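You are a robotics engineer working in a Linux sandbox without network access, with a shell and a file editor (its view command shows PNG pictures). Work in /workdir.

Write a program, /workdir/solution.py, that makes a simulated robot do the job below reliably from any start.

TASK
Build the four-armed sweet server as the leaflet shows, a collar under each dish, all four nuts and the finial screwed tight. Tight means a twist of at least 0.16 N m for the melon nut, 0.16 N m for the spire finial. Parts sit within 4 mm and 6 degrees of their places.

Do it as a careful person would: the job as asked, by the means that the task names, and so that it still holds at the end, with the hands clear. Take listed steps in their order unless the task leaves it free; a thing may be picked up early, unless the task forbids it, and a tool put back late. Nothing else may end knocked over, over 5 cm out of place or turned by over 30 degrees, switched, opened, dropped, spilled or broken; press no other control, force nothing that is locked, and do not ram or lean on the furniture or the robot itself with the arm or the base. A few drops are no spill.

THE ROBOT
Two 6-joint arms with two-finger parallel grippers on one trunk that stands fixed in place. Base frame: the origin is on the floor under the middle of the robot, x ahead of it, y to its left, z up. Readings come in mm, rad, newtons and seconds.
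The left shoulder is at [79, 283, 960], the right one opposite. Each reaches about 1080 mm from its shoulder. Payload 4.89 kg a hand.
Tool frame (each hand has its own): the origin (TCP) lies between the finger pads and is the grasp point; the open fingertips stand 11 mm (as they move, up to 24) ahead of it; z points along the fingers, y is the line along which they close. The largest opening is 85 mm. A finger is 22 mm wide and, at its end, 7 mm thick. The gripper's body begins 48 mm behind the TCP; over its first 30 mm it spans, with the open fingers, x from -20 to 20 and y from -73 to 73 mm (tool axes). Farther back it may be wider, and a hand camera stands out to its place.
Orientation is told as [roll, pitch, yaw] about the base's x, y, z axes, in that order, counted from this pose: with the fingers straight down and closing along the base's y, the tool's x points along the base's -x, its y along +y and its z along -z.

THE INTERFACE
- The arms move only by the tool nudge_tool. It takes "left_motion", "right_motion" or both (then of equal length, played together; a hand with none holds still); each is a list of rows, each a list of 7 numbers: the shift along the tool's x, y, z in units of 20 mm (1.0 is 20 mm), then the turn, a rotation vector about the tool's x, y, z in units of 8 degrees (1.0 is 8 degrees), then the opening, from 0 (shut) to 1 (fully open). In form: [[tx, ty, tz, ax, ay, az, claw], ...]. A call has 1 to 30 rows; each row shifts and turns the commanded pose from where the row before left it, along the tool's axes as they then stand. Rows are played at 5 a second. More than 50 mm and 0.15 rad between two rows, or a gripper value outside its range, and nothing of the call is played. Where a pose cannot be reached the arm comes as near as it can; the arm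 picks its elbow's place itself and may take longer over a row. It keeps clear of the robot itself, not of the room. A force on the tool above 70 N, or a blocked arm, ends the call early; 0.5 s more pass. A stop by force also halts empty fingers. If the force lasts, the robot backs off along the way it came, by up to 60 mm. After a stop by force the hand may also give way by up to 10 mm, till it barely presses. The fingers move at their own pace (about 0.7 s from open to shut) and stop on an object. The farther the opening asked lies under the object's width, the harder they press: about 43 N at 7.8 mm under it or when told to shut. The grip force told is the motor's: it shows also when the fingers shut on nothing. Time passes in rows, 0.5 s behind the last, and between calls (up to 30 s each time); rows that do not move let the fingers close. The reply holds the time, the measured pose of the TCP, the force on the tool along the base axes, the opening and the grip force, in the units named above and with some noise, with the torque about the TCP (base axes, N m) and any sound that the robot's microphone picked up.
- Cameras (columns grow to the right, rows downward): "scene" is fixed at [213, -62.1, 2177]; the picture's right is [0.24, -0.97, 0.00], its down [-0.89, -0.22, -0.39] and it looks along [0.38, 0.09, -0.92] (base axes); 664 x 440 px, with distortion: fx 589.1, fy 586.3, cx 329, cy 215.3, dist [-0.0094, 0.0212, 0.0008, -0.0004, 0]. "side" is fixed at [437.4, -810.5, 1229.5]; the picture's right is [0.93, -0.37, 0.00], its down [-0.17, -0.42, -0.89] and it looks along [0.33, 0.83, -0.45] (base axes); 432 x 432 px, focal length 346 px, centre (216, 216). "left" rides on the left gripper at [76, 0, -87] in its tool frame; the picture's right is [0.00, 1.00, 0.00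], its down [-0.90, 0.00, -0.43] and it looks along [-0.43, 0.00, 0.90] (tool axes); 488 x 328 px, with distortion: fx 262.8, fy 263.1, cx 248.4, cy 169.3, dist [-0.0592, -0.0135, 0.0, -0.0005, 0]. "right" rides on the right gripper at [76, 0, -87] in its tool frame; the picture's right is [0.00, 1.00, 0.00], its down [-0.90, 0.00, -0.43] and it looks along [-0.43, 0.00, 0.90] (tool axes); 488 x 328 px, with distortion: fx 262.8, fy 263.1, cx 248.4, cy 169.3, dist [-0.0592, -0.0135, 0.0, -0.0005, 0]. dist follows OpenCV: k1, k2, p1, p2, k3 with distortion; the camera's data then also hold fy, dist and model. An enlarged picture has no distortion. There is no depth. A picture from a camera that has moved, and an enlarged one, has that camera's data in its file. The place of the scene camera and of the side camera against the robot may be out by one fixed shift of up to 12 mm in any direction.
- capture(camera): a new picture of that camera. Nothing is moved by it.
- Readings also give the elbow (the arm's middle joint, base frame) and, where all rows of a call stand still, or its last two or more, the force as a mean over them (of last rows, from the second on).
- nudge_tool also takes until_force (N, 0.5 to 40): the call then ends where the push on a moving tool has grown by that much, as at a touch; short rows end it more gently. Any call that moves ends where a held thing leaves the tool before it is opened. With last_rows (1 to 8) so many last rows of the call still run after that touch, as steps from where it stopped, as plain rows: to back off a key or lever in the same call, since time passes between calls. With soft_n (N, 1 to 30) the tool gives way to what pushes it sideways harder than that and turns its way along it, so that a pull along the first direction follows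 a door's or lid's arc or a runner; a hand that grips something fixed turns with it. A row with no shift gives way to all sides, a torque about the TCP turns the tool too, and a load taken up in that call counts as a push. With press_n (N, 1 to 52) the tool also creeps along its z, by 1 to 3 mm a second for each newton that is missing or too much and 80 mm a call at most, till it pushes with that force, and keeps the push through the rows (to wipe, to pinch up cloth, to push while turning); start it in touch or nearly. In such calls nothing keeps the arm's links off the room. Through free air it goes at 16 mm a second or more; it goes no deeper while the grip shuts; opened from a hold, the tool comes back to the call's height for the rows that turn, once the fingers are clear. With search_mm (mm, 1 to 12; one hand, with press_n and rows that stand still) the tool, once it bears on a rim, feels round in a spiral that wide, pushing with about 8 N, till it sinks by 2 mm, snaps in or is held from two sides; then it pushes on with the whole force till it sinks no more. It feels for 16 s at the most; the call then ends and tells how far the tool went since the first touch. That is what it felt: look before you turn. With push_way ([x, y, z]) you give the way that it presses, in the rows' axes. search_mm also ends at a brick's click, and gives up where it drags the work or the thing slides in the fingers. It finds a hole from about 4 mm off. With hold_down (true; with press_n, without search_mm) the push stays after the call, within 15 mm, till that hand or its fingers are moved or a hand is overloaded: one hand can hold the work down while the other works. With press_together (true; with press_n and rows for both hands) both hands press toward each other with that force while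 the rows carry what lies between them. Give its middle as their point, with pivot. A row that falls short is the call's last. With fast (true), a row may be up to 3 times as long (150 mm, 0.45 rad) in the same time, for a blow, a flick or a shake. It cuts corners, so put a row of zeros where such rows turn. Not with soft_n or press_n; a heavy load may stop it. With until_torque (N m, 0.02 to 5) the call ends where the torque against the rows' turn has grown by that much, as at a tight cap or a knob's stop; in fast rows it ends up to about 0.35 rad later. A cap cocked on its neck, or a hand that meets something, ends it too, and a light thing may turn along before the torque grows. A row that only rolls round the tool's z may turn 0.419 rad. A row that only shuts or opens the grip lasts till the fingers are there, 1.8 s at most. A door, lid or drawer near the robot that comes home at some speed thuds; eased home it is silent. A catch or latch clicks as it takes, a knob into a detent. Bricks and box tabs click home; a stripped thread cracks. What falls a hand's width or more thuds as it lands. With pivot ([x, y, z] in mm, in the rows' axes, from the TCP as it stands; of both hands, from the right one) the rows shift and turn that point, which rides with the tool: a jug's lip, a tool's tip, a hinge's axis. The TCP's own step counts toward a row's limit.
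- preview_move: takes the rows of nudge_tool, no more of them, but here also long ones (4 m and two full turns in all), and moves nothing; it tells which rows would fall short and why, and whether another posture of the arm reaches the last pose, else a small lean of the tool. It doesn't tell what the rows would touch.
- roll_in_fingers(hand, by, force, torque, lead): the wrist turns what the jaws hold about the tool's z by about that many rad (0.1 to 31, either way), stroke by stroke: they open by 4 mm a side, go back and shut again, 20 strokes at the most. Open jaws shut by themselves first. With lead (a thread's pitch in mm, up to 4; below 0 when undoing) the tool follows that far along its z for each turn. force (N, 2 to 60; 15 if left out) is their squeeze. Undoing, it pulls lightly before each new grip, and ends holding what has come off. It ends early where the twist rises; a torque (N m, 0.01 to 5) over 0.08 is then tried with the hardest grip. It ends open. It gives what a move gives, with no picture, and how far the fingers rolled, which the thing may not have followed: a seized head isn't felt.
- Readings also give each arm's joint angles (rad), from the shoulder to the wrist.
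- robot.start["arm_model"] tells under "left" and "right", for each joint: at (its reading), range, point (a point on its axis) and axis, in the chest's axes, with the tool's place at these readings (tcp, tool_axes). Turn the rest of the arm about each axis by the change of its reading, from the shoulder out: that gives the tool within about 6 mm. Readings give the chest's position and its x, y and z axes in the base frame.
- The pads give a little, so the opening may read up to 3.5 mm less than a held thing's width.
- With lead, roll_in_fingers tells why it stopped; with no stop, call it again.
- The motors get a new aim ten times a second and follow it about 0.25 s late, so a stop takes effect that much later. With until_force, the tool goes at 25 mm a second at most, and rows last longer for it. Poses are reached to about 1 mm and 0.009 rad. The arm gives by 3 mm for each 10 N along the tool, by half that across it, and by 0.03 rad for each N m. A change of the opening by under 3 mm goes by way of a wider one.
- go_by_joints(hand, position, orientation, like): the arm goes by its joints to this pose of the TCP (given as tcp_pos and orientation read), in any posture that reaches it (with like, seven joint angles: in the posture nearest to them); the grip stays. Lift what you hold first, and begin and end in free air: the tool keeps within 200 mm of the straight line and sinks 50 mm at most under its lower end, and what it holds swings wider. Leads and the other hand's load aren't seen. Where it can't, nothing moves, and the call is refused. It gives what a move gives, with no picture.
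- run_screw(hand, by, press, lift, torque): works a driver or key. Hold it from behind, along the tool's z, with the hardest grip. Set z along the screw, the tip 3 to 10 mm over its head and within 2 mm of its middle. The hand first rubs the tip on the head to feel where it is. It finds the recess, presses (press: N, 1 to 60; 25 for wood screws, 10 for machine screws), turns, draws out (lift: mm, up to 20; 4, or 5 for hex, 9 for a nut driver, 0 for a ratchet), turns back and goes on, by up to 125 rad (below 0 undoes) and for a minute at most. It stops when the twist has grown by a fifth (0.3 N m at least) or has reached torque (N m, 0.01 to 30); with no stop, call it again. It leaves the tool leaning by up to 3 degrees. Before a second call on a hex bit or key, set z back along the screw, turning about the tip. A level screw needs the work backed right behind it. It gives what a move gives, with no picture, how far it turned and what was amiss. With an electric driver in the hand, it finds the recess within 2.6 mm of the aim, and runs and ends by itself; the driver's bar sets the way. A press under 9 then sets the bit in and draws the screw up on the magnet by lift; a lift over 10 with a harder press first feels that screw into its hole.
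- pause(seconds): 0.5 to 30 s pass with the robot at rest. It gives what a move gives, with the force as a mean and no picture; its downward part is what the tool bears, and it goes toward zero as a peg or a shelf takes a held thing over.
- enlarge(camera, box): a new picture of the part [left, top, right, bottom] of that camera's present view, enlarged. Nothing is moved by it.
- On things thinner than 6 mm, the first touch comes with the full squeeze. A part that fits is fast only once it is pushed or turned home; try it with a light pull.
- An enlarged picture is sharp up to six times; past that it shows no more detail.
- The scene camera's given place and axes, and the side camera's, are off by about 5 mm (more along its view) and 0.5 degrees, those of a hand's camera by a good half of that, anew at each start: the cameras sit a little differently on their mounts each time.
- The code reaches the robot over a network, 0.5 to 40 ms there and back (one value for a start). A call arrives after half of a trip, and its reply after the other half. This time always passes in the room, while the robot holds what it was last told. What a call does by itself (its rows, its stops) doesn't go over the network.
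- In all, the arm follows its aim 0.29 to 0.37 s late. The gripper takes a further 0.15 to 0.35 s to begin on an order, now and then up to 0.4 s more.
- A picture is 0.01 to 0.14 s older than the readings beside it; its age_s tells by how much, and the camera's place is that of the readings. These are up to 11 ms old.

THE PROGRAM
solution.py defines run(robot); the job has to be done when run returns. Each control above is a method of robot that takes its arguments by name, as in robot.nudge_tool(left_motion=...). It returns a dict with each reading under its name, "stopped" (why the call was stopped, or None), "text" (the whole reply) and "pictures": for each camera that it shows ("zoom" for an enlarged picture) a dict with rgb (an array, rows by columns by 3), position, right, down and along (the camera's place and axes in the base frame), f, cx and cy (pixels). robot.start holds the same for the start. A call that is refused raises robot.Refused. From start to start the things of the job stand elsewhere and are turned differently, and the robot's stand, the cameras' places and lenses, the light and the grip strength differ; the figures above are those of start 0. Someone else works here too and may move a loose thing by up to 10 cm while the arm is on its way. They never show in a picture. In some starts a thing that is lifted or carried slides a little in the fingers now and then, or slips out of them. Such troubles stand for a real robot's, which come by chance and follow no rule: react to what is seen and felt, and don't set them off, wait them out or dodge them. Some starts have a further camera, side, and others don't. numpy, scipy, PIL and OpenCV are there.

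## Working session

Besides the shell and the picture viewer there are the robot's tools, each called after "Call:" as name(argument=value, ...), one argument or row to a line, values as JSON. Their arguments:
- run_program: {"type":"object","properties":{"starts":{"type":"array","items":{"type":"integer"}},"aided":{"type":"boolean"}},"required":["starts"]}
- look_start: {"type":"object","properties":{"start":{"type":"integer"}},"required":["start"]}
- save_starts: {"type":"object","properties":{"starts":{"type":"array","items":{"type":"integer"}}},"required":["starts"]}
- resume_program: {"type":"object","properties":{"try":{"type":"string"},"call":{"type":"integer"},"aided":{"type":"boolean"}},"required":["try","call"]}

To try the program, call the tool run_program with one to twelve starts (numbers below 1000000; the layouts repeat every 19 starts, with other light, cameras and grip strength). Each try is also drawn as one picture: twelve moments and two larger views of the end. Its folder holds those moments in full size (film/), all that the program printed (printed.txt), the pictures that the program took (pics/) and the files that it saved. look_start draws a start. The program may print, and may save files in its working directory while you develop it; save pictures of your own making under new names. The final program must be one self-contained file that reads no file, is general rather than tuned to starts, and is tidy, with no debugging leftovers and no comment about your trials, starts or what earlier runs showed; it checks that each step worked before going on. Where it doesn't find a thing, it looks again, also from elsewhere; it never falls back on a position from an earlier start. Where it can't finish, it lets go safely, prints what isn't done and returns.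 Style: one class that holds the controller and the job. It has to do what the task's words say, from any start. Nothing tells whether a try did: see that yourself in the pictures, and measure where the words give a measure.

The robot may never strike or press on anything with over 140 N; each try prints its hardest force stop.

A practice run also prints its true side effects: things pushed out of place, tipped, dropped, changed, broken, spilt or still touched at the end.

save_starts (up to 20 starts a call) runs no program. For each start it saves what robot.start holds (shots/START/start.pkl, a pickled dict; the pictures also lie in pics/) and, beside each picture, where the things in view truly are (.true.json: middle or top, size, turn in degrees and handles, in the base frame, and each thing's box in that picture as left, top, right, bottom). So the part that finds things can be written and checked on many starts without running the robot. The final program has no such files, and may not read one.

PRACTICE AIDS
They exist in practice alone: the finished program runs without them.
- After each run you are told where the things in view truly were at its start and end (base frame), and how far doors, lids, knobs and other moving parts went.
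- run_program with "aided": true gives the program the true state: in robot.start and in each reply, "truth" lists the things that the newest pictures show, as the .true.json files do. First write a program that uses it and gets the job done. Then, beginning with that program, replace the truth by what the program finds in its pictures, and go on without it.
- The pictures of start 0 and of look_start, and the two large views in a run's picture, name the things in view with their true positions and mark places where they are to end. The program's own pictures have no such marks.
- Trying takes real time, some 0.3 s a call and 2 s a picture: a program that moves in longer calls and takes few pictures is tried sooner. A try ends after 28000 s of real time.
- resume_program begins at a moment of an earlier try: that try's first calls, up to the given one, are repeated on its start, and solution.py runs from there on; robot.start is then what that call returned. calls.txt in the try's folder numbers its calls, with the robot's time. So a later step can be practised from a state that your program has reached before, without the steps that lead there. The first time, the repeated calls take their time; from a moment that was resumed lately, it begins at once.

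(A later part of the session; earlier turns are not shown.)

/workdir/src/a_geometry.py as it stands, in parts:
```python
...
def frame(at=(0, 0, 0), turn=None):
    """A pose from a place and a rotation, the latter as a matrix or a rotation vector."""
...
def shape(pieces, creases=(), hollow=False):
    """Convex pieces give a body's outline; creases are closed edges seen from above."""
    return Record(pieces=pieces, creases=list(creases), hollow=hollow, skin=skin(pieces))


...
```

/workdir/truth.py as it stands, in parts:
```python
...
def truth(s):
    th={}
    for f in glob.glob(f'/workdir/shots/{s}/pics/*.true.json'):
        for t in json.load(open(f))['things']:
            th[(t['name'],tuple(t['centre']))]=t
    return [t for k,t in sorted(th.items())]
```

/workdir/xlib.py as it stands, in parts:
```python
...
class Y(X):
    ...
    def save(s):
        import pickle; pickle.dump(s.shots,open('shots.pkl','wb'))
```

View /workdir/pics/m.png

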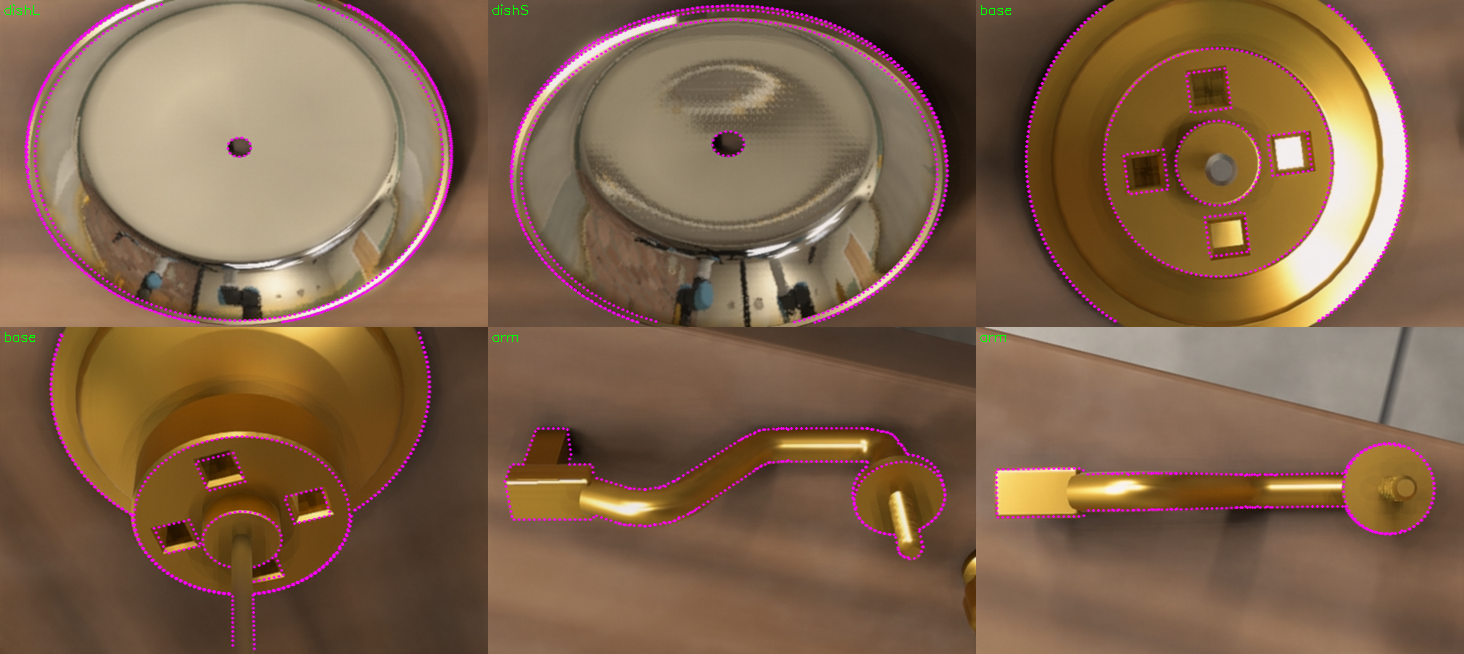

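```bash
cd /workdir && ls -la && cat src/a_geometry.py
```

```text
total 108
drwxr-xr-x  8 agent agent  4096 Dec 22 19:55 .
drwxr-xr-x 22 root  root   4096 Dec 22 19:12 ..
drwxr-xr-x  2 agent agent  4096 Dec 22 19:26 __pycache__
-rw-r--r--  1 agent agent   122 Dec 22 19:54 build.py
-rw-r--r--  1 agent agent   176 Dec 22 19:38 cal0.npy
-rw-r--r--  1 agent agent   176 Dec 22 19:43 cal1.npy
-rw-r--r--  1 agent agent  1097 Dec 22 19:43 cal1.py
-rw-r--r--  1 agent agent  1235 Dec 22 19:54 dbg.py
-rw-r--r--  1 agent agent  1530 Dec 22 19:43 grid.py
-rw-r--r--  1 agent agent   793 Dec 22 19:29 kin.py
-rw-r--r--  1 agent agent   626 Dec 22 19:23 mont.py
drwxr-xr-x  2 agent agent  4096 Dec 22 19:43 pics
drwxr-xr-x  9 agent agent  4096 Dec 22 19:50 runs
-rw-r--r--  1 agent agent 14323 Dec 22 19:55 server.py
drwxr-xr-x 21 agent agent  4096 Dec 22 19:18 shots
-rw-r--r--  1 agent agent  1369 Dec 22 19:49 solution.py
drwxr-xr-x  2 agent agent  4096 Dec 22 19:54 src
drwxr-xr-x  3 agent agent  4096 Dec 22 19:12 start0
-rw-r--r--  1 agent agent  3596 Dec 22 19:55 t_dim.py
-rw-r--r--  1 agent agent  1172 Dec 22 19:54 t_geo.py
-rw-r--r--  1 agent agent   246 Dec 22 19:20 truth.py
-rw-r--r--  1 agent agent  1418 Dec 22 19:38 vis0.py
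-rw-r--r--  1 agent agent  3533 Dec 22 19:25 xlib.py
"""Builds the four-armed sweet server.

Lengths are in mm and angles in rad. A pose is a 4 x 4 matrix. A part's frame has its origin
under the middle of its foot (for a scroll arm: of its peg), with z up.
"""
from itertools import product
from types import SimpleNamespace as Record

import cv2
import numpy as np
from numpy.linalg import inv, norm
from scipy.optimize import least_squares
from scipy.spatial.transform import Rotation

X, Y, Z = np.eye(3)
DEG = np.pi / 180


# ---------------------------------------------------------------- poses

def unit(v):
    return v / norm(v, axis=-1, keepdims=True)


def frame(at=(0, 0, 0), turn=None):
    """A pose from a place and a rotation, the latter as a matrix or a rotation vector."""
    pose = np.eye(4)
    pose[:3, 3] = at
    if turn is not None:
        pose[:3, :3] = turn if np.ndim(turn) == 2 else cv2.Rodrigues(np.array(turn, float))[0]
    return pose


def carried(pose, points):
    return points @ pose[:3, :3].T + pose[:3, 3]


def shifted(pose, by):
    return frame(by) @ pose


def turn_of(matrix):
    return Rotation.from_matrix(matrix[:3, :3]).as_rotvec()


def tilt_of(pose):
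    return np.arccos(np.clip(pose[2, 2], -1, 1))


def heading(v):
    return np.arctan2(v[1], v[0])


def level(angle):
    return np.array([np.cos(angle), np.sin(angle), 0.0])


def apart(a, b):
    """The level distance between two poses."""
    return norm(a[:2, 3] - b[:2, 3])


def between(a, b, share):
    turn = turn_of(b[:3, :3] @ a[:3, :3].T) * share
    return frame(a[:3, 3] + share * (b[:3, 3] - a[:3, 3]), frame(turn=turn)[:3, :3] @ a[:3, :3])


# ---------------------------------------------------------------- the parts

def ring(radius, z, x=0.0, count=60):
    a = np.arange(count) * 2 * np.pi / count
    return np.c_[x + radius * np.cos(a), radius * np.sin(a), np.full(count, z)]


def lathe(profile, x=0.0):
    """Convex pieces of a turned body, from its (radius, height) profile."""
    return [np.r_[ring(*low, x), ring(*high, x)] for low, high in zip(profile, profile[1:])]


def block(xs, ys, zs):
    return np.array(list(product(xs, ys, zs)), float)


def tube(path, radius):
    ball = np.vstack([ring(radius * np.cos(a), radius * np.sin(a), count=20)
                      for a in np.linspace(-1.5, 1.5, 11)])
    knots = [np.array([x, 0, z]) for x, z in path]
    return [np.r_[ball + a, ball + b] for a, b in zip(knots, knots[1:])]


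def oblong(xs, ys, z):
    return block(xs, ys, [z])[[0, 2, 3, 1]]


def skin(pieces, pitch=4.0):
    """Points over the surface of convex pieces, for checks of room."""
    points = []
    for piece in pieces:
        low, high = (piece[:, None], piece[None]) if len(piece) == 8 else np.split(piece, 2)
        steps = int(norm(high - low, axis=-1).max() / pitch) + 2
        points += [(low + (high - low) * t).reshape(-1, 3) for t in np.linspace(0, 1, steps)]
    points = np.vstack(points)
    return points[np.unique(np.round(points / pitch), axis=0, return_index=True)[1]]


def shape(pieces, creases=(), hollow=False):
    """Convex pieces give a body's outline; creases are closed edges seen from above."""
    return Record(pieces=pieces, creases=list(creases), hollow=hollow, skin=skin(pieces))


def pin(foot, tip, x=0.0):
    return lathe([(2.9, foot), (2.9, tip - 1.6), (2.1, tip)], x)


def dish(radius, floor):
    return shape(lathe([(floor, 0), (radius - 1.2, 17.5), (radius, 18.2), (radius, 19.6)]),
                 [ring(radius, 19.6), ring(radius - 2, 19.6), ring(BORE, DISH_FLOOR)], hollow=True)


BORE = 3.55
DISH_FLOOR = 1.6
COLLAR_HEIGHT = 9.7
COLUMN_HEIGHT = 74.5
HUB_TOP, BOSS_TOP, ROD_TOP = 65.0, 74.0, 170.7
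SOCKET_RADIUS = 21.0
PEG_LENGTH, ARM_SPAN, CUP_TOP, STUD_TOP = 20.0, 93.0, 28.0, 49.5
SOCKETS = [frame(turn=Z * k * np.pi / 2) @ frame((SOCKET_RADIUS, 0, HUB_TOP - PEG_LENGTH))
           for k in range(4)]

SHAPES = {
    "base": shape(
        lathe([(67, 0), (67, 4), (58, 6), (57, 10), (17, 25), (12, 33), (12, 37), (30, 38.5),
               (34, 42), (34, HUB_TOP - 1), (33, HUB_TOP), (12, HUB_TOP), (12, BOSS_TOP)])
        + pin(BOSS_TOP, ROD_TOP),
        [ring(33.5, HUB_TOP), ring(11.7, BOSS_TOP)]
        + [carried(s, oblong((-5.8, 5.8), (-5.8, 5.8), PEG_LENGTH)) for s in SOCKETS]),
    "arm": shape(
        [block((-4.8, 4.8), (-4.8, 4.8), (0.5, PEG_LENGTH)),
         block((-7, 14), (-6.8, 6.8), (PEG_LENGTH, 28))]
        + tube([(14, 26), (24, 30.8), (29, 31.3), (34, 29.8), (38, 26.3), (55, 6.3), (59, 3.6),
                (64, 2.9), (87, 2.9), (91.5, 4.7), (ARM_SPAN, 9), (ARM_SPAN, 17)], 4.8)
        + lathe([(5, 17), (11.5, 24.5), (11.5, CUP_TOP)], ARM_SPAN) + pin(CUP_TOP, STUD_TOP, ARM_SPAN),
        [ring(11.5, CUP_TOP, ARM_SPAN)]),
    "column": shape(
        lathe([(26, 0), (26, 2.5), (12, 5), (8.7, 13), (14.2, 25), (13.3, 37), (7.7, 61),
               (11.5, 69), (11.5, COLUMN_HEIGHT)]),
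        [ring(11.5, COLUMN_HEIGHT), ring(BORE, COLUMN_HEIGHT)]),
    "collar": shape(
        lathe([(10.5, 0), (12.5, 2), (12.8, 7), (14.05, 8.7), (14.05, COLLAR_HEIGHT)]),
        [ring(14.05, COLLAR_HEIGHT), ring(BORE, COLLAR_HEIGHT)]),
    "small dish": dish(45.0, 32.0),
    "large dish": dish(60.0, 49.0),
    "nut": shape(lathe([(9, 0), (9, 2), (7, 4), (12.4, 9), (12.4, 18.5), (10.5, 21.3), (3.5, 26.3)])),
    "finial": shape(lathe([(10.5, 0), (10.5, 2.5), (7.2, 5.5), (13, 12), (13, 21), (5.5, 28.5),
                           (6.3, 33.5), (0.6, 47.3)])),
}
```

```bash
cd /workdir && cat src/b_vision.py && cat build.py dbg.py xlib.py truth.py
```

```text
# ---------------------------------------------------------------- pictures

def project(view, points):
    q = carried(inv(view.pose), points)
    return view.centre + view.f * q[..., :2] / np.maximum(q[..., 2:], 1.0)


def on_plane(view, pixels, z):
    """Where the rays through these pixels meet the level z."""
    flat = (np.asarray(pixels, float) - view.centre) / view.f
    rays = np.concatenate([flat, np.ones_like(flat[..., :1])], -1) @ view.pose[:3, :3].T
    return view.pose[:3, 3] + rays * (z - view.pose[2, 3]) / np.minimum(rays[..., 2:], -1e-3)


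def scale_at(view, point):
    """Pixels to the mm."""
    return view.f / max(carried(inv(view.pose), point)[2], 1.0)


def in_picture(view, pixels, margin=2):
    size = np.array(view.rgb.shape[1::-1])
    return ((pixels >= margin) & (pixels <= size - 1 - margin)).all(-1)


def tones(rgb, blur=0.9):
    """Brightness and two hues on a log scale, so that exposure and colour cast drop out."""
    r, g, b = cv2.split(np.log(cv2.GaussianBlur(rgb.astype(np.float32), (0, 0), blur) + 14))
    return cv2.merge([(r + g + b) / 3, 1.5 * (r - g), 1.5 * (g - b)])


def sample(image, pixels):
    pixels = np.asarray(pixels, np.float32)
    return cv2.remap(image, pixels[..., 0], pixels[..., 1], cv2.INTER_LINEAR,
                     borderMode=cv2.BORDER_REPLICATE)


def paint(mask, pixels):
    hull = cv2.convexHull(np.round(np.clip(pixels, -3e4, 3e4) * 16).astype(np.int32))
    cv2.fillConvexPoly(mask, hull, 1, shift=4)


def shadow(view, pieces, pose):
    """The pixels that a body covers."""
    mask = np.zeros(view.rgb.shape[:2], np.uint8)
    for piece in pieces:
        paint(mask, project(view, carried(pose, piece)))
    return mask


def covered(mask, pixels):
    column, row = np.clip(np.round(pixels), 0, np.array(mask.shape[::-1]) - 1).astype(int).T
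    return mask[row, column] > 0


def along_loop(loop, pixels, spacing):
    """Evenly spaced points of a closed line, with its direction at each."""
    run = np.r_[0, np.cumsum(norm(np.roll(pixels, -1, 0) - pixels, axis=1) + 1e-9)]
    marks = np.linspace(0, run[-1], int(np.clip(run[-1] / spacing, 8, 400)), endpoint=False)
    side = np.searchsorted(run, marks, "right") - 1
    step = (np.roll(loop, -1, 0) - loop)[side]
    return loop[side] + step * ((marks - run[side]) / np.diff(run)[side])[:, None], unit(step + 1e-9)


def traced(view, pose, points, ways):
    """The pixels of edge points and the edge's normals in the picture."""
    pixels = project(view, carried(pose, points))
    along = unit(project(view, carried(pose, points + 0.01 * ways)) - pixels + 1e-12)
    return pixels, np.c_[along[:, 1], -along[:, 0]]


def outline(view, body, pose, spacing=5):
    """The body's edges that show in a view, as points and directions in its own frame."""
    mask, edges = shadow(view, body.pieces, pose), []
    for piece in body.pieces:
        pixels = project(view, carried(pose, piece))
        hull = cv2.convexHull(pixels.astype(np.float32), returnPoints=False)[:, 0]
        points, ways = along_loop(piece[hull], pixels[hull], spacing)
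        pixels, normals = traced(view, pose, points, ways)
        free = ~covered(mask, pixels + 1.8 * normals)
        edges.append(np.c_[points, ways][free])
    eye = carried(inv(pose), view.pose[:3, 3])
    for crease in body.creases:
        if eye[2] > crease[0, 2] + 5:
            points, ways = along_loop(crease, project(view, carried(pose, crease)), spacing)
            above = [p for p in body.pieces if not body.hollow
                     and p[:, 2].min() > crease[0, 2] - 0.1 and p[:, 2].max() > crease[0, 2] + 0.1]
            hidden = covered(shadow(view, above, pose), project(view, carried(pose, points)))
            edges.append(np.c_[points, ways][~hidden])
    edges = np.vstack(edges)
    pixels = project(view, carried(pose, edges[:, :3]))
    edges = edges[in_picture(view, pixels, 4) & ~covered(view.hidden, pixels)]
    return edges[:, :3], edges[:, 3:]


def nearest_edges(view, pixels, normals, reach):
    """For each pixel, the offset of the best edge along its normal, and that edge's strength."""
    offsets = np.arange(-reach - 1, reach + 1.01, 0.5)
    profile = sample(view.tones, pixels[:, None] + normals[:, None] * offsets[:, None])
    slope, offsets = norm(profile[:, 2:] - profile[:, :-2], axis=2), offsets[1:-1]
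    inner = slope[:, 1:-1]
    peaks = (inner >= slope[:, :-2]) & (inner >= slope[:, 2:])
    merit = peaks * np.sqrt(inner) * np.exp(-0.7 * (offsets[1:-1] / reach) ** 2)
    rows, best = np.arange(len(pixels)), merit.argmax(1) + 1
    low, top, high = (slope[rows, best + k] for k in (-1, 0, 1))
    fine = np.clip(0.25 * (low - high) / np.minimum(low - 2 * top + high, -1e-6), -0.25, 0.25)
    return offsets[best] + fine, np.clip(top / 0.06 - 0.25, 0, 1) * (merit.max(1) > 0)


def edge_maps(view, cell, count=12):
    """For each direction, how clear an edge across it lies in each cell of the picture."""
    dx, dy = (cv2.Sobel(view.tones, cv2.CV_32F, *d, scale=0.125) for d in ((1, 0), (0, 1)))
    xx, xy, yy = (dx * dx).sum(2), (dx * dy).sum(2), (dy * dy).sum(2)
    clear = np.clip(np.sqrt(xx + yy) / 0.07 - 0.2, 0, 1)
    double = np.arctan2(2 * xy, xx - yy)
    maps = []
    for a in np.arange(count) * 2 * np.pi / count:
        one = clear * np.maximum(np.cos(double - a), 0) ** 4
        one = cv2.GaussianBlur(cv2.dilate(one.astype(np.float32), np.ones((cell, cell))), (0, 0), 0.5 * cell)
        maps.append(one[::cell, ::cell])
    return np.array(maps)


def best_shift(view, maps, cell, body, pose, reach):
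    """Slides the body's edges over the picture: the best score and the pose that goes with it."""
    points, ways = outline(view, body, pose, spacing=max(5, 2 * cell))
    if len(points) < 12:
        return 0.0, pose
    pixels, normals = traced(view, pose, points, ways)
    kinds = np.round(np.arctan2(normals[:, 1], normals[:, 0]) / np.pi * len(maps)).astype(int) % len(maps)
    middle = carried(pose, points.mean(0))
    n = int(np.ceil(reach * scale_at(view, middle) / cell))
    padded = np.pad(maps, ((0, 0), (n, n + 1), (n, n + 1)))
    total = sum(padded[k, v:v + 2 * n + 1, u:u + 2 * n + 1]
                for k, (u, v) in zip(kinds, np.round(pixels / cell).astype(int))) / len(points)
    row, column = np.unravel_index(total.argmax(), total.shape)
    moved = on_plane(view, project(view, middle) + cell * np.array([column - n, row - n]), middle[2])
    return total.max(), shifted(pose, moved - middle)


def fit(views, body, pose, spread, search=0.0, variants=(), about=(0, 0, 0), reaches=(1.6, 1.0, 0.6, 0.5)):
    """Fits a body's edges to the views. Gives its pose and the share of the edges that were found.

    spread holds how far the pose may be out along and round the base axes, turning about the body's
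    point `about`. With search, the pose and its variants are first slid that far over the first view.
    """
    prior, spread = pose, np.maximum(spread, 1e-6)
    if search:
        cell = max(1, round(0.5 * scale_at(views[0], pose[:3, 3])))
        maps = edge_maps(views[0], cell)
        pose = max((best_shift(views[0], maps, cell, body, p, search) for p in (pose, *variants)),
                   key=lambda tried: tried[0])[1]
    pivot = frame(about)
    for reach in reaches:
        centre = carried(pose, np.array(about, float))
        rows, misses, weights, hits = [], [], [], []
        for view in views:
            points, ways = outline(view, body, pose)
            if len(points) < 12:
                continue
            pixels, normals = traced(view, pose, points, ways)
            scale = scale_at(view, centre)
            offsets, strength = nearest_edges(view, pixels, normals, max(reach * scale, 2.0))
            world = carried(pose, points)
            pull = np.stack([((project(view, world + 0.01 * axis) - pixels) * normals).sum(1)
                             for axis in (X, Y, Z)], 1) * 100 / scale
            rows.append(np.c_[pull, np.cross(world - centre, pull)])
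            misses.append(offsets / scale)
            weights.append(strength)
            hits.append(strength * (np.abs(offsets) < max(0.35 * scale, 1.2)))
        if not rows:
            return pose, 0.0
        rows, misses, weights = np.vstack(rows), np.concatenate(misses), np.concatenate(weights)
        drift = np.r_[(pose @ pivot - prior @ pivot)[:3, 3], turn_of(pose[:3, :3] @ prior[:3, :3].T)]
        step = np.zeros(6)
        for _ in range(8):
            trust = weights / (1 + ((misses - rows @ step) / (0.35 * reach)) ** 2) / 0.5 ** 2
            step = np.linalg.solve((rows.T * trust) @ rows + np.diag(spread ** -2),
                                   (rows.T * trust) @ misses - drift / spread ** 2)
        pose = frame(centre + step[:3], step[3:]) @ frame(-centre) @ pose
    return pose, float(np.concatenate(hits).mean())
import glob
open('/workdir/server.py','w').write(''.join(open(f).read() for f in sorted(glob.glob('/workdir/src/*.py'))))
import pickle,json,glob
from server import *
from PIL import Image
np.set_printoptions(precision=2,suppress=True,linewidth=200)
def mkview(z,d=np.zeros(6)):
    R=Rotation.from_matrix(np.array([z['right'],z['down'],z['along']]).T).as_matrix()
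    return Record(pose=frame(z['position'],R)@frame(d[:3],d[3:]),f=z['f'],centre=np.array([z['cx'],z['cy']]),rgb=z['rgb'],tones=tones(z['rgb']),hidden=np.zeros(z['rgb'].shape[:2],np.uint8))
def overlay(v,items,text='',sc=1):
    im=cv2.resize(np.ascontiguousarray(v.rgb),None,fx=sc,fy=sc,interpolation=cv2.INTER_CUBIC)
    for k,(body,pose) in enumerate(items):
        for u in project(v,carried(pose,outline(v,body,pose)[0])):
            cv2.circle(im,tuple(int(round(c*16)) for c in (u+.5)*sc-.5),12,[(255,0,255),(0,255,255),(0,0,255)][k%3],-1,cv2.LINE_AA,4)
    cv2.putText(im,text,(3,14),0,.45,(0,255,0))
    return im
def sheet(ims,out,cols=4,sc=1):
    h=max(i.shape[0] for i in ims);w=max(i.shape[1] for i in ims)
    o=np.zeros((h*((len(ims)+cols-1)//cols),w*cols,3),np.uint8)
    for k,i in enumerate(ims): o[k//cols*h:k//cols*h+i.shape[0],k%cols*w:k%cols*w+i.shape[1]]=i
    if sc!=1: o=cv2.resize(o,None,fx=sc,fy=sc,interpolation=cv2.INTER_AREA)
    Image.fromarray(o).save(out)
import numpy as np, time
from scipy.spatial.transform import Rotation as Rot
R0=np.diag([-1.,1,-1])
def rpy2R(o): return Rot.from_euler('xyz',o).as_matrix()@R0
def R2rpy(R): return Rot.from_matrix(R@R0).as_euler('xyz')
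def Rz(a): return Rot.from_euler('z',a).as_matrix()
def rv(v): return Rot.from_rotvec(v).as_matrix()
def tool(yaw=0,lean=0,az=0):
    # lean (deg) toward azimuth az (deg), yaw deg
    a=np.radians(az); ax=np.array([np.sin(a),-np.cos(a),0])
    return rv(ax*np.radians(lean))@Rz(np.radians(yaw))@R0
class X:
    def __init__(s,robot):
        s.r=robot; s.last=dict(robot.start); s.claw={'left':1.,'right':1.}
    def upd(s,r):
        s.last.update(r); return r
    def pose(s,h): return np.array(s.last[h+'_tcp_pos']),rpy2R(s.last[h+'_orientation'])
    def rows(s,h,p,R,step=40,astep=0.14,claw=None,frm=None):
        p0,Ra=frm or s.pose(h)
        if claw is None: claw=s.claw[h]
        s.claw[h]=claw
        w=Rot.from_matrix(Ra.T@R).as_rotvec()
        n=max(1,int(np.ceil(max(np.linalg.norm(p-p0)/step,np.linalg.norm(w)/astep))))
        out=[];Rc=Ra
        for i in range(n):
            out.append([*map(float,Rc.T@(p-p0)/n/20),*map(float,np.degrees(w/n)/8),float(claw)])
            Rc=Rc@rv(w/n)
        return out
    def move(s,h,p,R=None,step=40,claw=None,fix=0,**kw):
        p=np.array(p,float)
        if R is None: R=s.pose(h)[1]
        for k in range(1+fix):
            rows=s.rows(h,p,R,step,claw=claw)
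            while rows:
                r=s.upd(s.r.nudge_tool(**{h+'_motion':rows[:30]},**kw)); rows=rows[30:]
        q,Q=s.pose(h)
        print(h,'t',r['t'],'err',np.round(q-p,1),np.round(Rot.from_matrix(Q@R.T).as_rotvec(),3),'F',r[h+'_ft_force'],r['stopped'])
        return r
    def campose(s,target,dist,yaw,lean,az):
        R=tool(yaw,lean,az)
        c=np.array(target,float)-R@np.array([-0.43,0,0.903])*dist
        return c-R@np.array([76,0,-87.]),R
    def zoom(s,h,P,rad,cam=None):
        p,R=s.pose(h)
        q=R.T@(np.array(P)-p)-[76,0,-87]
        x,y,z=q[1],q@[-0.903,0,-0.43],q@[-0.43,0,0.903]
        u,v=248.4+262.8*x/z,169.3+263.1*y/z
        b=max(rad*262.8/z,27.4)
        box=[max(0,u-b*1.488),max(0,v-b),min(488,u+b*1.488),min(328,v+b)]
        r=s.r.enlarge(camera=h,box=[int(round(k)) for k in box])
        return r['pictures']['zoom']

class Y(X):
    """tracks the commanded pose"""
    def __init__(s,robot):
        X.__init__(s,robot); s.cmd={h:s.pose(h) for h in('left','right')}; s.shots=[]
    def move(s,h,p,R=None,step=40,claw=None,still=0,quiet=False,**kw):
        p=np.array(p,float)
        if R is None: R=s.cmd[h][1]
        rows=s.rows(h,p,R,step,claw=claw,frm=s.cmd[h])
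        rows+=[[0,0,0,0,0,0,s.claw[h]]]*still
        while rows:
            r=s.upd(s.r.nudge_tool(**{h+'_motion':rows[:30]},**kw)); rows=rows[30:]
            if r['stopped']: break
        s.cmd[h]=(p,R)
        q,Q=s.pose(h)
        if r['stopped'] or np.linalg.norm(q-p)>8: s.cmd[h]=(q,Q)
        if not quiet: print(h,'t',r['t'],'err',np.round(q-p,1),np.round(Rot.from_matrix(Q@R.T).as_rotvec(),3),'F',r[h+'_ft_force'],'gap',r[h+'_finger_gap'],r['stopped'])
        return r
    def over(s,h,p,R,z=930,**kw):
        q=s.cmd[h][0]
        if q[2]<z: s.move(h,[q[0],q[1],z],quiet=True)
        s.move(h,[p[0],p[1],max(z,p[2])],R,quiet=True); return s.move(h,p,R,**kw)
    def snap(s,tag,h,P,rad):
        z=s.zoom(h,P,rad); s.shots.append((tag,h,z,s.pose(h)))
        return z
    def save(s):
        import pickle; pickle.dump(s.shots,open('shots.pkl','wb'))
import json,glob
def truth(s):
    th={}
    for f in glob.glob(f'/workdir/shots/{s}/pics/*.true.json'):
        for t in json.load(open(f))['things']:
            th[(t['name'],tuple(t['centre']))]=t
    return [t for k,t in sorted(th.items())]
```

View /workdir/start0/pics/000_scene.png

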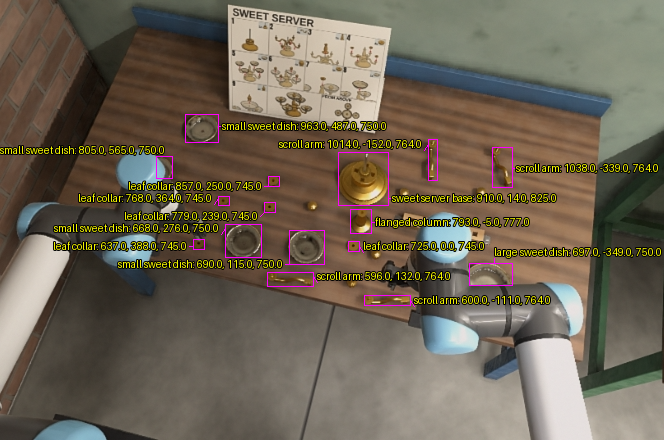

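```bash
cd /workdir && cat > maps.py <<'E'
from truth import truth
import numpy as np,cv2
from PIL import Image
ims=[]
for s in range(19):
    im=np.full((260,500,3),255,np.uint8)
    P=lambda x,y:(int((700-y)/3+10),int((1200-x)/3+10))
    for by in(420,-420): cv2.circle(im,P(60,by),int(900/3),(200,200,255))
    cv2.line(im,P(560,700),P(560,-760),(150,150,150))
    for t in truth(s):
        x,y,z=t['centre'];n=t['name']
        r={'sweet server base':67,'flanged column':26,'leaf collar':14,'small sweet dish':45,'large sweet dish':60}.get(n)
        if r: cv2.circle(im,P(x,y),r//3,(200,0,0) if r==67 else (0,0,0))
        elif n=='scroll arm':
            a=np.radians(t['turn'][2] if 'turn' in t and np.ndim(t['turn']) else t.get('yaw',0))
            d=np.array([np.cos(a),np.sin(a)])*52
            cv2.line(im,P(x-d[0],y-d[1]),P(x+d[0],y+d[1]),(0,120,0),3);cv2.circle(im,P(x+d[0],y+d[1]),3,(255,0,0),-1)
    cv2.putText(im,str(s),(3,14),0,.5,(0,0,255));ims.append(im)
print(truth(0)[0]); print([t for t in truth(6) if t['name']=='scroll arm'])
o=np.vstack([np.hstack((ims+[ims[0]*0])[k:k+4]) for k in range(0,20,4)])
Image.fromarray(o).save('pics/maps.png')
E
python maps.py
```

```text
{'name': 'flanged column', 'centre': [793.0, -5.0, 777.0], 'size': [52.0, 52.0, 75.0], 'yaw': 94.0, 'tilt': 0, 'foot_top_z': [740.0, 815.0], 'box': [3, 219, 58, 271]}
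[{'name': 'scroll arm', 'centre': [928.0, -414.0, 749.0], 'size': [111.0, 23.0, 53.0], 'yaw': -76.0, 'tilt': 84, 'foot_top_z': [732.0, 766.0]}, {'name': 'scroll arm', 'centre': [1001.0, -170.0, 764.0], 'size': [111.0, 23.0, 53.0], 'yaw': 1.0, 'tilt': 1, 'foot_top_z': [737.0, 791.0], 'box': [5, 269, 35, 305]}, {'name': 'scroll arm', 'centre': [1003.0, -270.0, 764.0], 'size': [111.0, 23.0, 53.0], 'yaw': -174.0, 'tilt': 1, 'foot_top_z': [737.0, 791.0], 'box': [-17, 270, 7, 308]}, {'name': 'scroll arm', 'centre': [1005.0, -71.0, 764.0], 'size': [111.0, 23.0, 53.0], 'yaw': 73.0, 'tilt': 1, 'foot_top_z': [737.0, 791.0], 'box': [32, 283, 65, 304]}]
```

View /workdir/pics/maps.png

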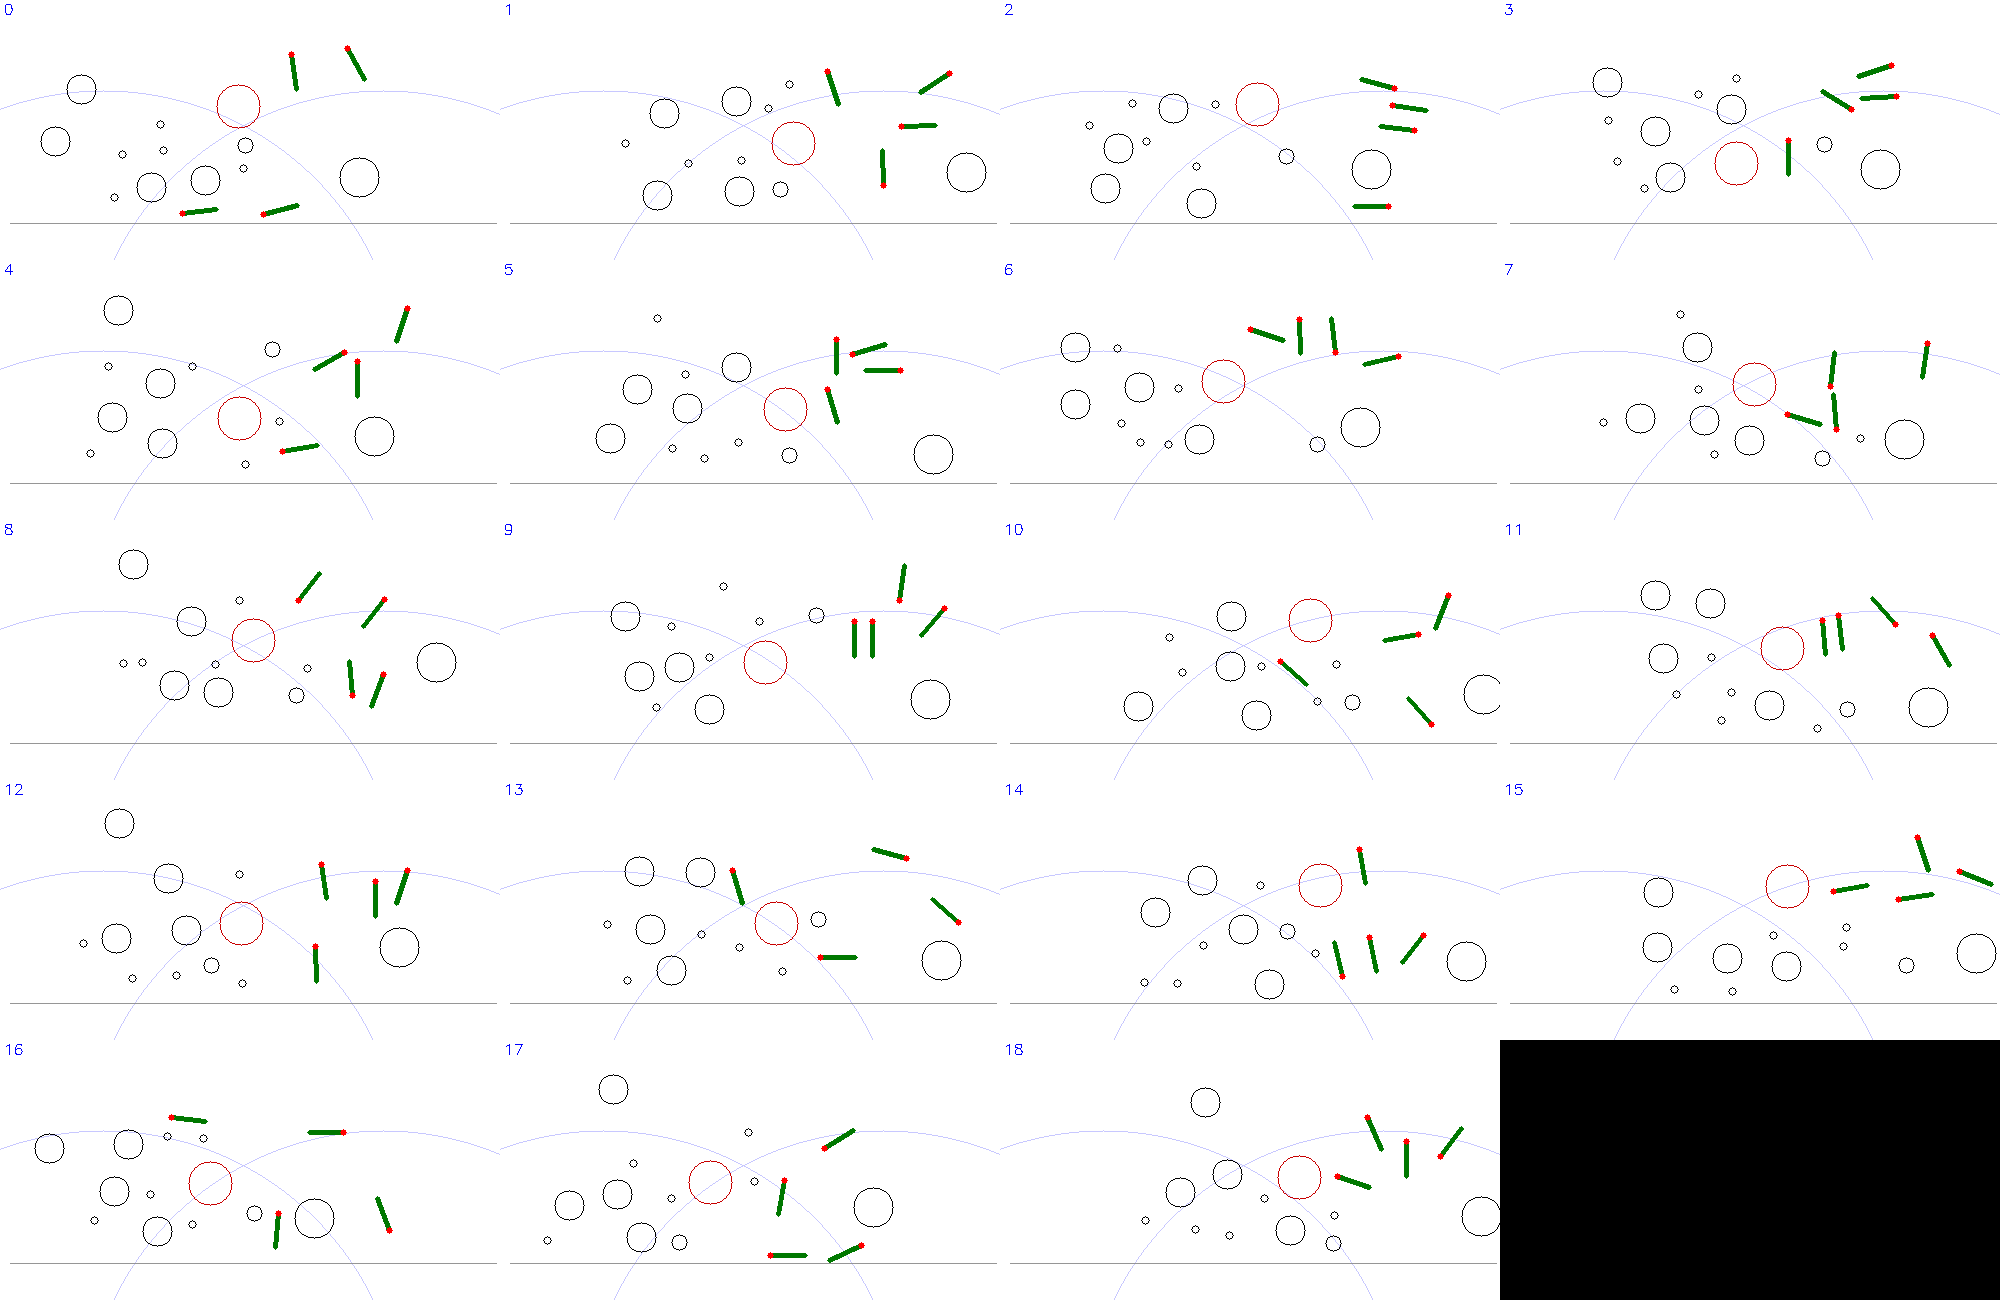

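```bash
cd /workdir
python - <<'E'
import pickle,numpy as np
from scipy.spatial.transform import Rotation as R
np.set_printoptions(precision=2,suppress=True,linewidth=200)
for s in range(19):
    d=pickle.load(open(f'shots/{s}/start.pkl','rb'));p=d['pictures']
    c=p['right'];H=R.from_euler('xyz',d['right_orientation']).as_matrix()
    sc=p['scene']
    print(s,np.round(sc['position']),sc['rgb'].shape[:2],round(sc['f']),'| R',H.T@(np.array(c['position'])-d['right_tcp_pos']),H.T@c['along'],c['rgb'].shape[:2],round(c['f']),'side' in p, d['chest position'])
print([k for k in d], [k for k in c])
z=pickle.load(open('runs/008_start0/shots.pkl','rb'))[0]
print({k:v for k,v in z[2].items() if k!='rgb'}, z[3])
E
ls runs runs/008_start0
```

```text
0 [ 213.  -62. 2177.] (440, 664) 589 | R [-76.8   -0.08  86.6 ] [ 0.43 -0.   -0.9 ] (328, 488) 263 True [-0.2, 0.1, 960.0]
1 [ 619. -248. 1954.] (440, 664) 548 | R [-75.93   0.25  86.75] [ 0.43  0.   -0.9 ] (328, 488) 263 True [0.0, 0.2, 959.9]
2 [ 352.  -33. 1845.] (440, 664) 557 | R [-76.6  -0.3  86.4] [ 0.43  0.   -0.9 ] (328, 488) 263 True [-0.0, 0.1, 959.9]
3 [ 523.  350. 2189.] (440, 664) 583 | R [-76.8   -0.25  86.2 ] [ 0.43 -0.   -0.9 ] (328, 488) 263 True [-0.0, 0.1, 960.1]
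4 [ 535.  297. 1873.] (440, 664) 460 | R [-76.8   0.3  86.5] [ 0.43 -0.   -0.9 ] (328, 488) 263 True [0.0, 0.0, 960.0]
5 [ 506.  130. 1907.] (440, 664) 479 | R [-77.2  -0.1  86.1] [ 0.43 -0.   -0.9 ] (328, 488) 263 True [-0.1, 0.1, 960.1]
6 [ 486.  267. 1918.] (440, 664) 576 | R [-76.6  -0.7  86.6] [ 0.43  0.   -0.9 ] (328, 488) 263 True [0.0, -0.1, 960.1]
7 [ 898. -182. 1952.] (440, 664) 488 | R [-76.33   0.54  86.45] [ 0.43 -0.   -0.9 ] (328, 488) 263 True [0.0, -0.0, 960.1]
8 [ 610. -156. 1980.] (440, 664) 589 | R [-76.3    0.65  86.6 ] [ 0.43 -0.   -0.9 ] (328, 488) 263 True [-0.1, 0.2, 960.0]
9 [ 944.  -61. 1940.] (440, 664) 554 | R [-76.9   -0.09  86.6 ] [ 0.43  0.   -0.9 ] (328, 488) 263 True [0.1, 0.1, 960.2]
10 [ 425.   -3. 1921.] (440, 664) 426 | R [-76.3   0.8  86.8] [ 0.43  0.   -0.9 ] (328, 488) 263 True [-0.0, 0.0, 960.1]
11 [ 715.  -56. 1945.] (440, 664) 550 | R [-76.6  -0.3  86.6] [ 0.43 -0.   -0.9 ] (328, 488) 263 True [0.1, 0.1, 960.1]
12 [ 748. -100. 1925.] (440, 664) 466 | R [-76.3  -0.8  86.6] [ 0.43  0.   -0.9 ] (328, 488) 263 True [-0.0, -0.2, 960.0]
13 [ 583. -115. 1947.] (440, 664) 533 | R [-76.3   0.5  86.6] [ 0.43 -0.   -0.9 ] (328, 488) 263 True [-0.2, -0.1, 960.1]
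14 [ 546.  -16. 1918.] (440, 664) 475 | R [-76.7  -0.5  86.6] [ 0.43  0.   -0.9 ] (328, 488) 263 True [0.2, 0.1, 960.0]
15 [ 423. -396. 2237.] (440, 664) 589 | R [-76.8  -0.4  86.4] [ 0.43  0.   -0.9 ] (328, 488) 263 True [0.1, 0.0, 959.9]
16 [ 501. -176. 1926.] (440, 664) 479 | R [-76.8   -0.45  86.3 ] [ 0.43  0.   -0.9 ] (328, 488) 263 True [-0.2, -0.0, 960.1]
17 [ 509.  360. 1864.] (440, 664) 416 | R [-75.9  -0.2  86.6] [ 0.43  0.   -0.9 ] (328, 488) 263 True [0.1, 0.2, 959.9]
18 [1047. -199. 1936.] (440, 664) 557 | R [-76.3  -0.4  86.3] [ 0.43 -0.   -0.9 ] (328, 488) 263 True [0.1, -0.0, 959.9]
['stopped', 'text', 't', 'left_tcp_pos', 'left_orientation', 'left_ft_force', 'left_wrist_torque', 'left_finger_gap', 'left_gripper_force', 'left_joint angles', 'left_elbow', 'right_tcp_pos', 'right_orientation', 'right_ft_force', 'right_wrist_torque', 'right_finger_gap', 'right_gripper_force', 'right_joint angles', 'right_elbow', 'chest position', 'chest axes', 'pictures', 'arm_model'] ['position', 'right', 'down', 'along', 'f', 'cx', 'cy', 'fy', 'dist', 'model', 'age_s', 'rgb']
{'position': array([ 539.8, -124.7, 1133.2]), 'right': array([-1., -0.,  0.]), 'down': array([0.  , 0.17, 0.99]), 'along': array([-0.  ,  0.99, -0.17]), 'f': 466.4, 'cx': 245.3, 'cy': 164.3, 'age_s': 0.064} (array([ 540.1,  -10.1, 1146. ]), array([[ 0.  , -1.  , -0.  ],
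       [-0.58, -0.  ,  0.82],
       [-0.82,  0.  , -0.58]]))
runs:
002_start0
003_start0
004_start0
005_start0
006_start0
007_start0
008_start0

runs/008_start0:
calls.txt
film
film.png
pics
printed.txt
shots.pkl
solution.py
```

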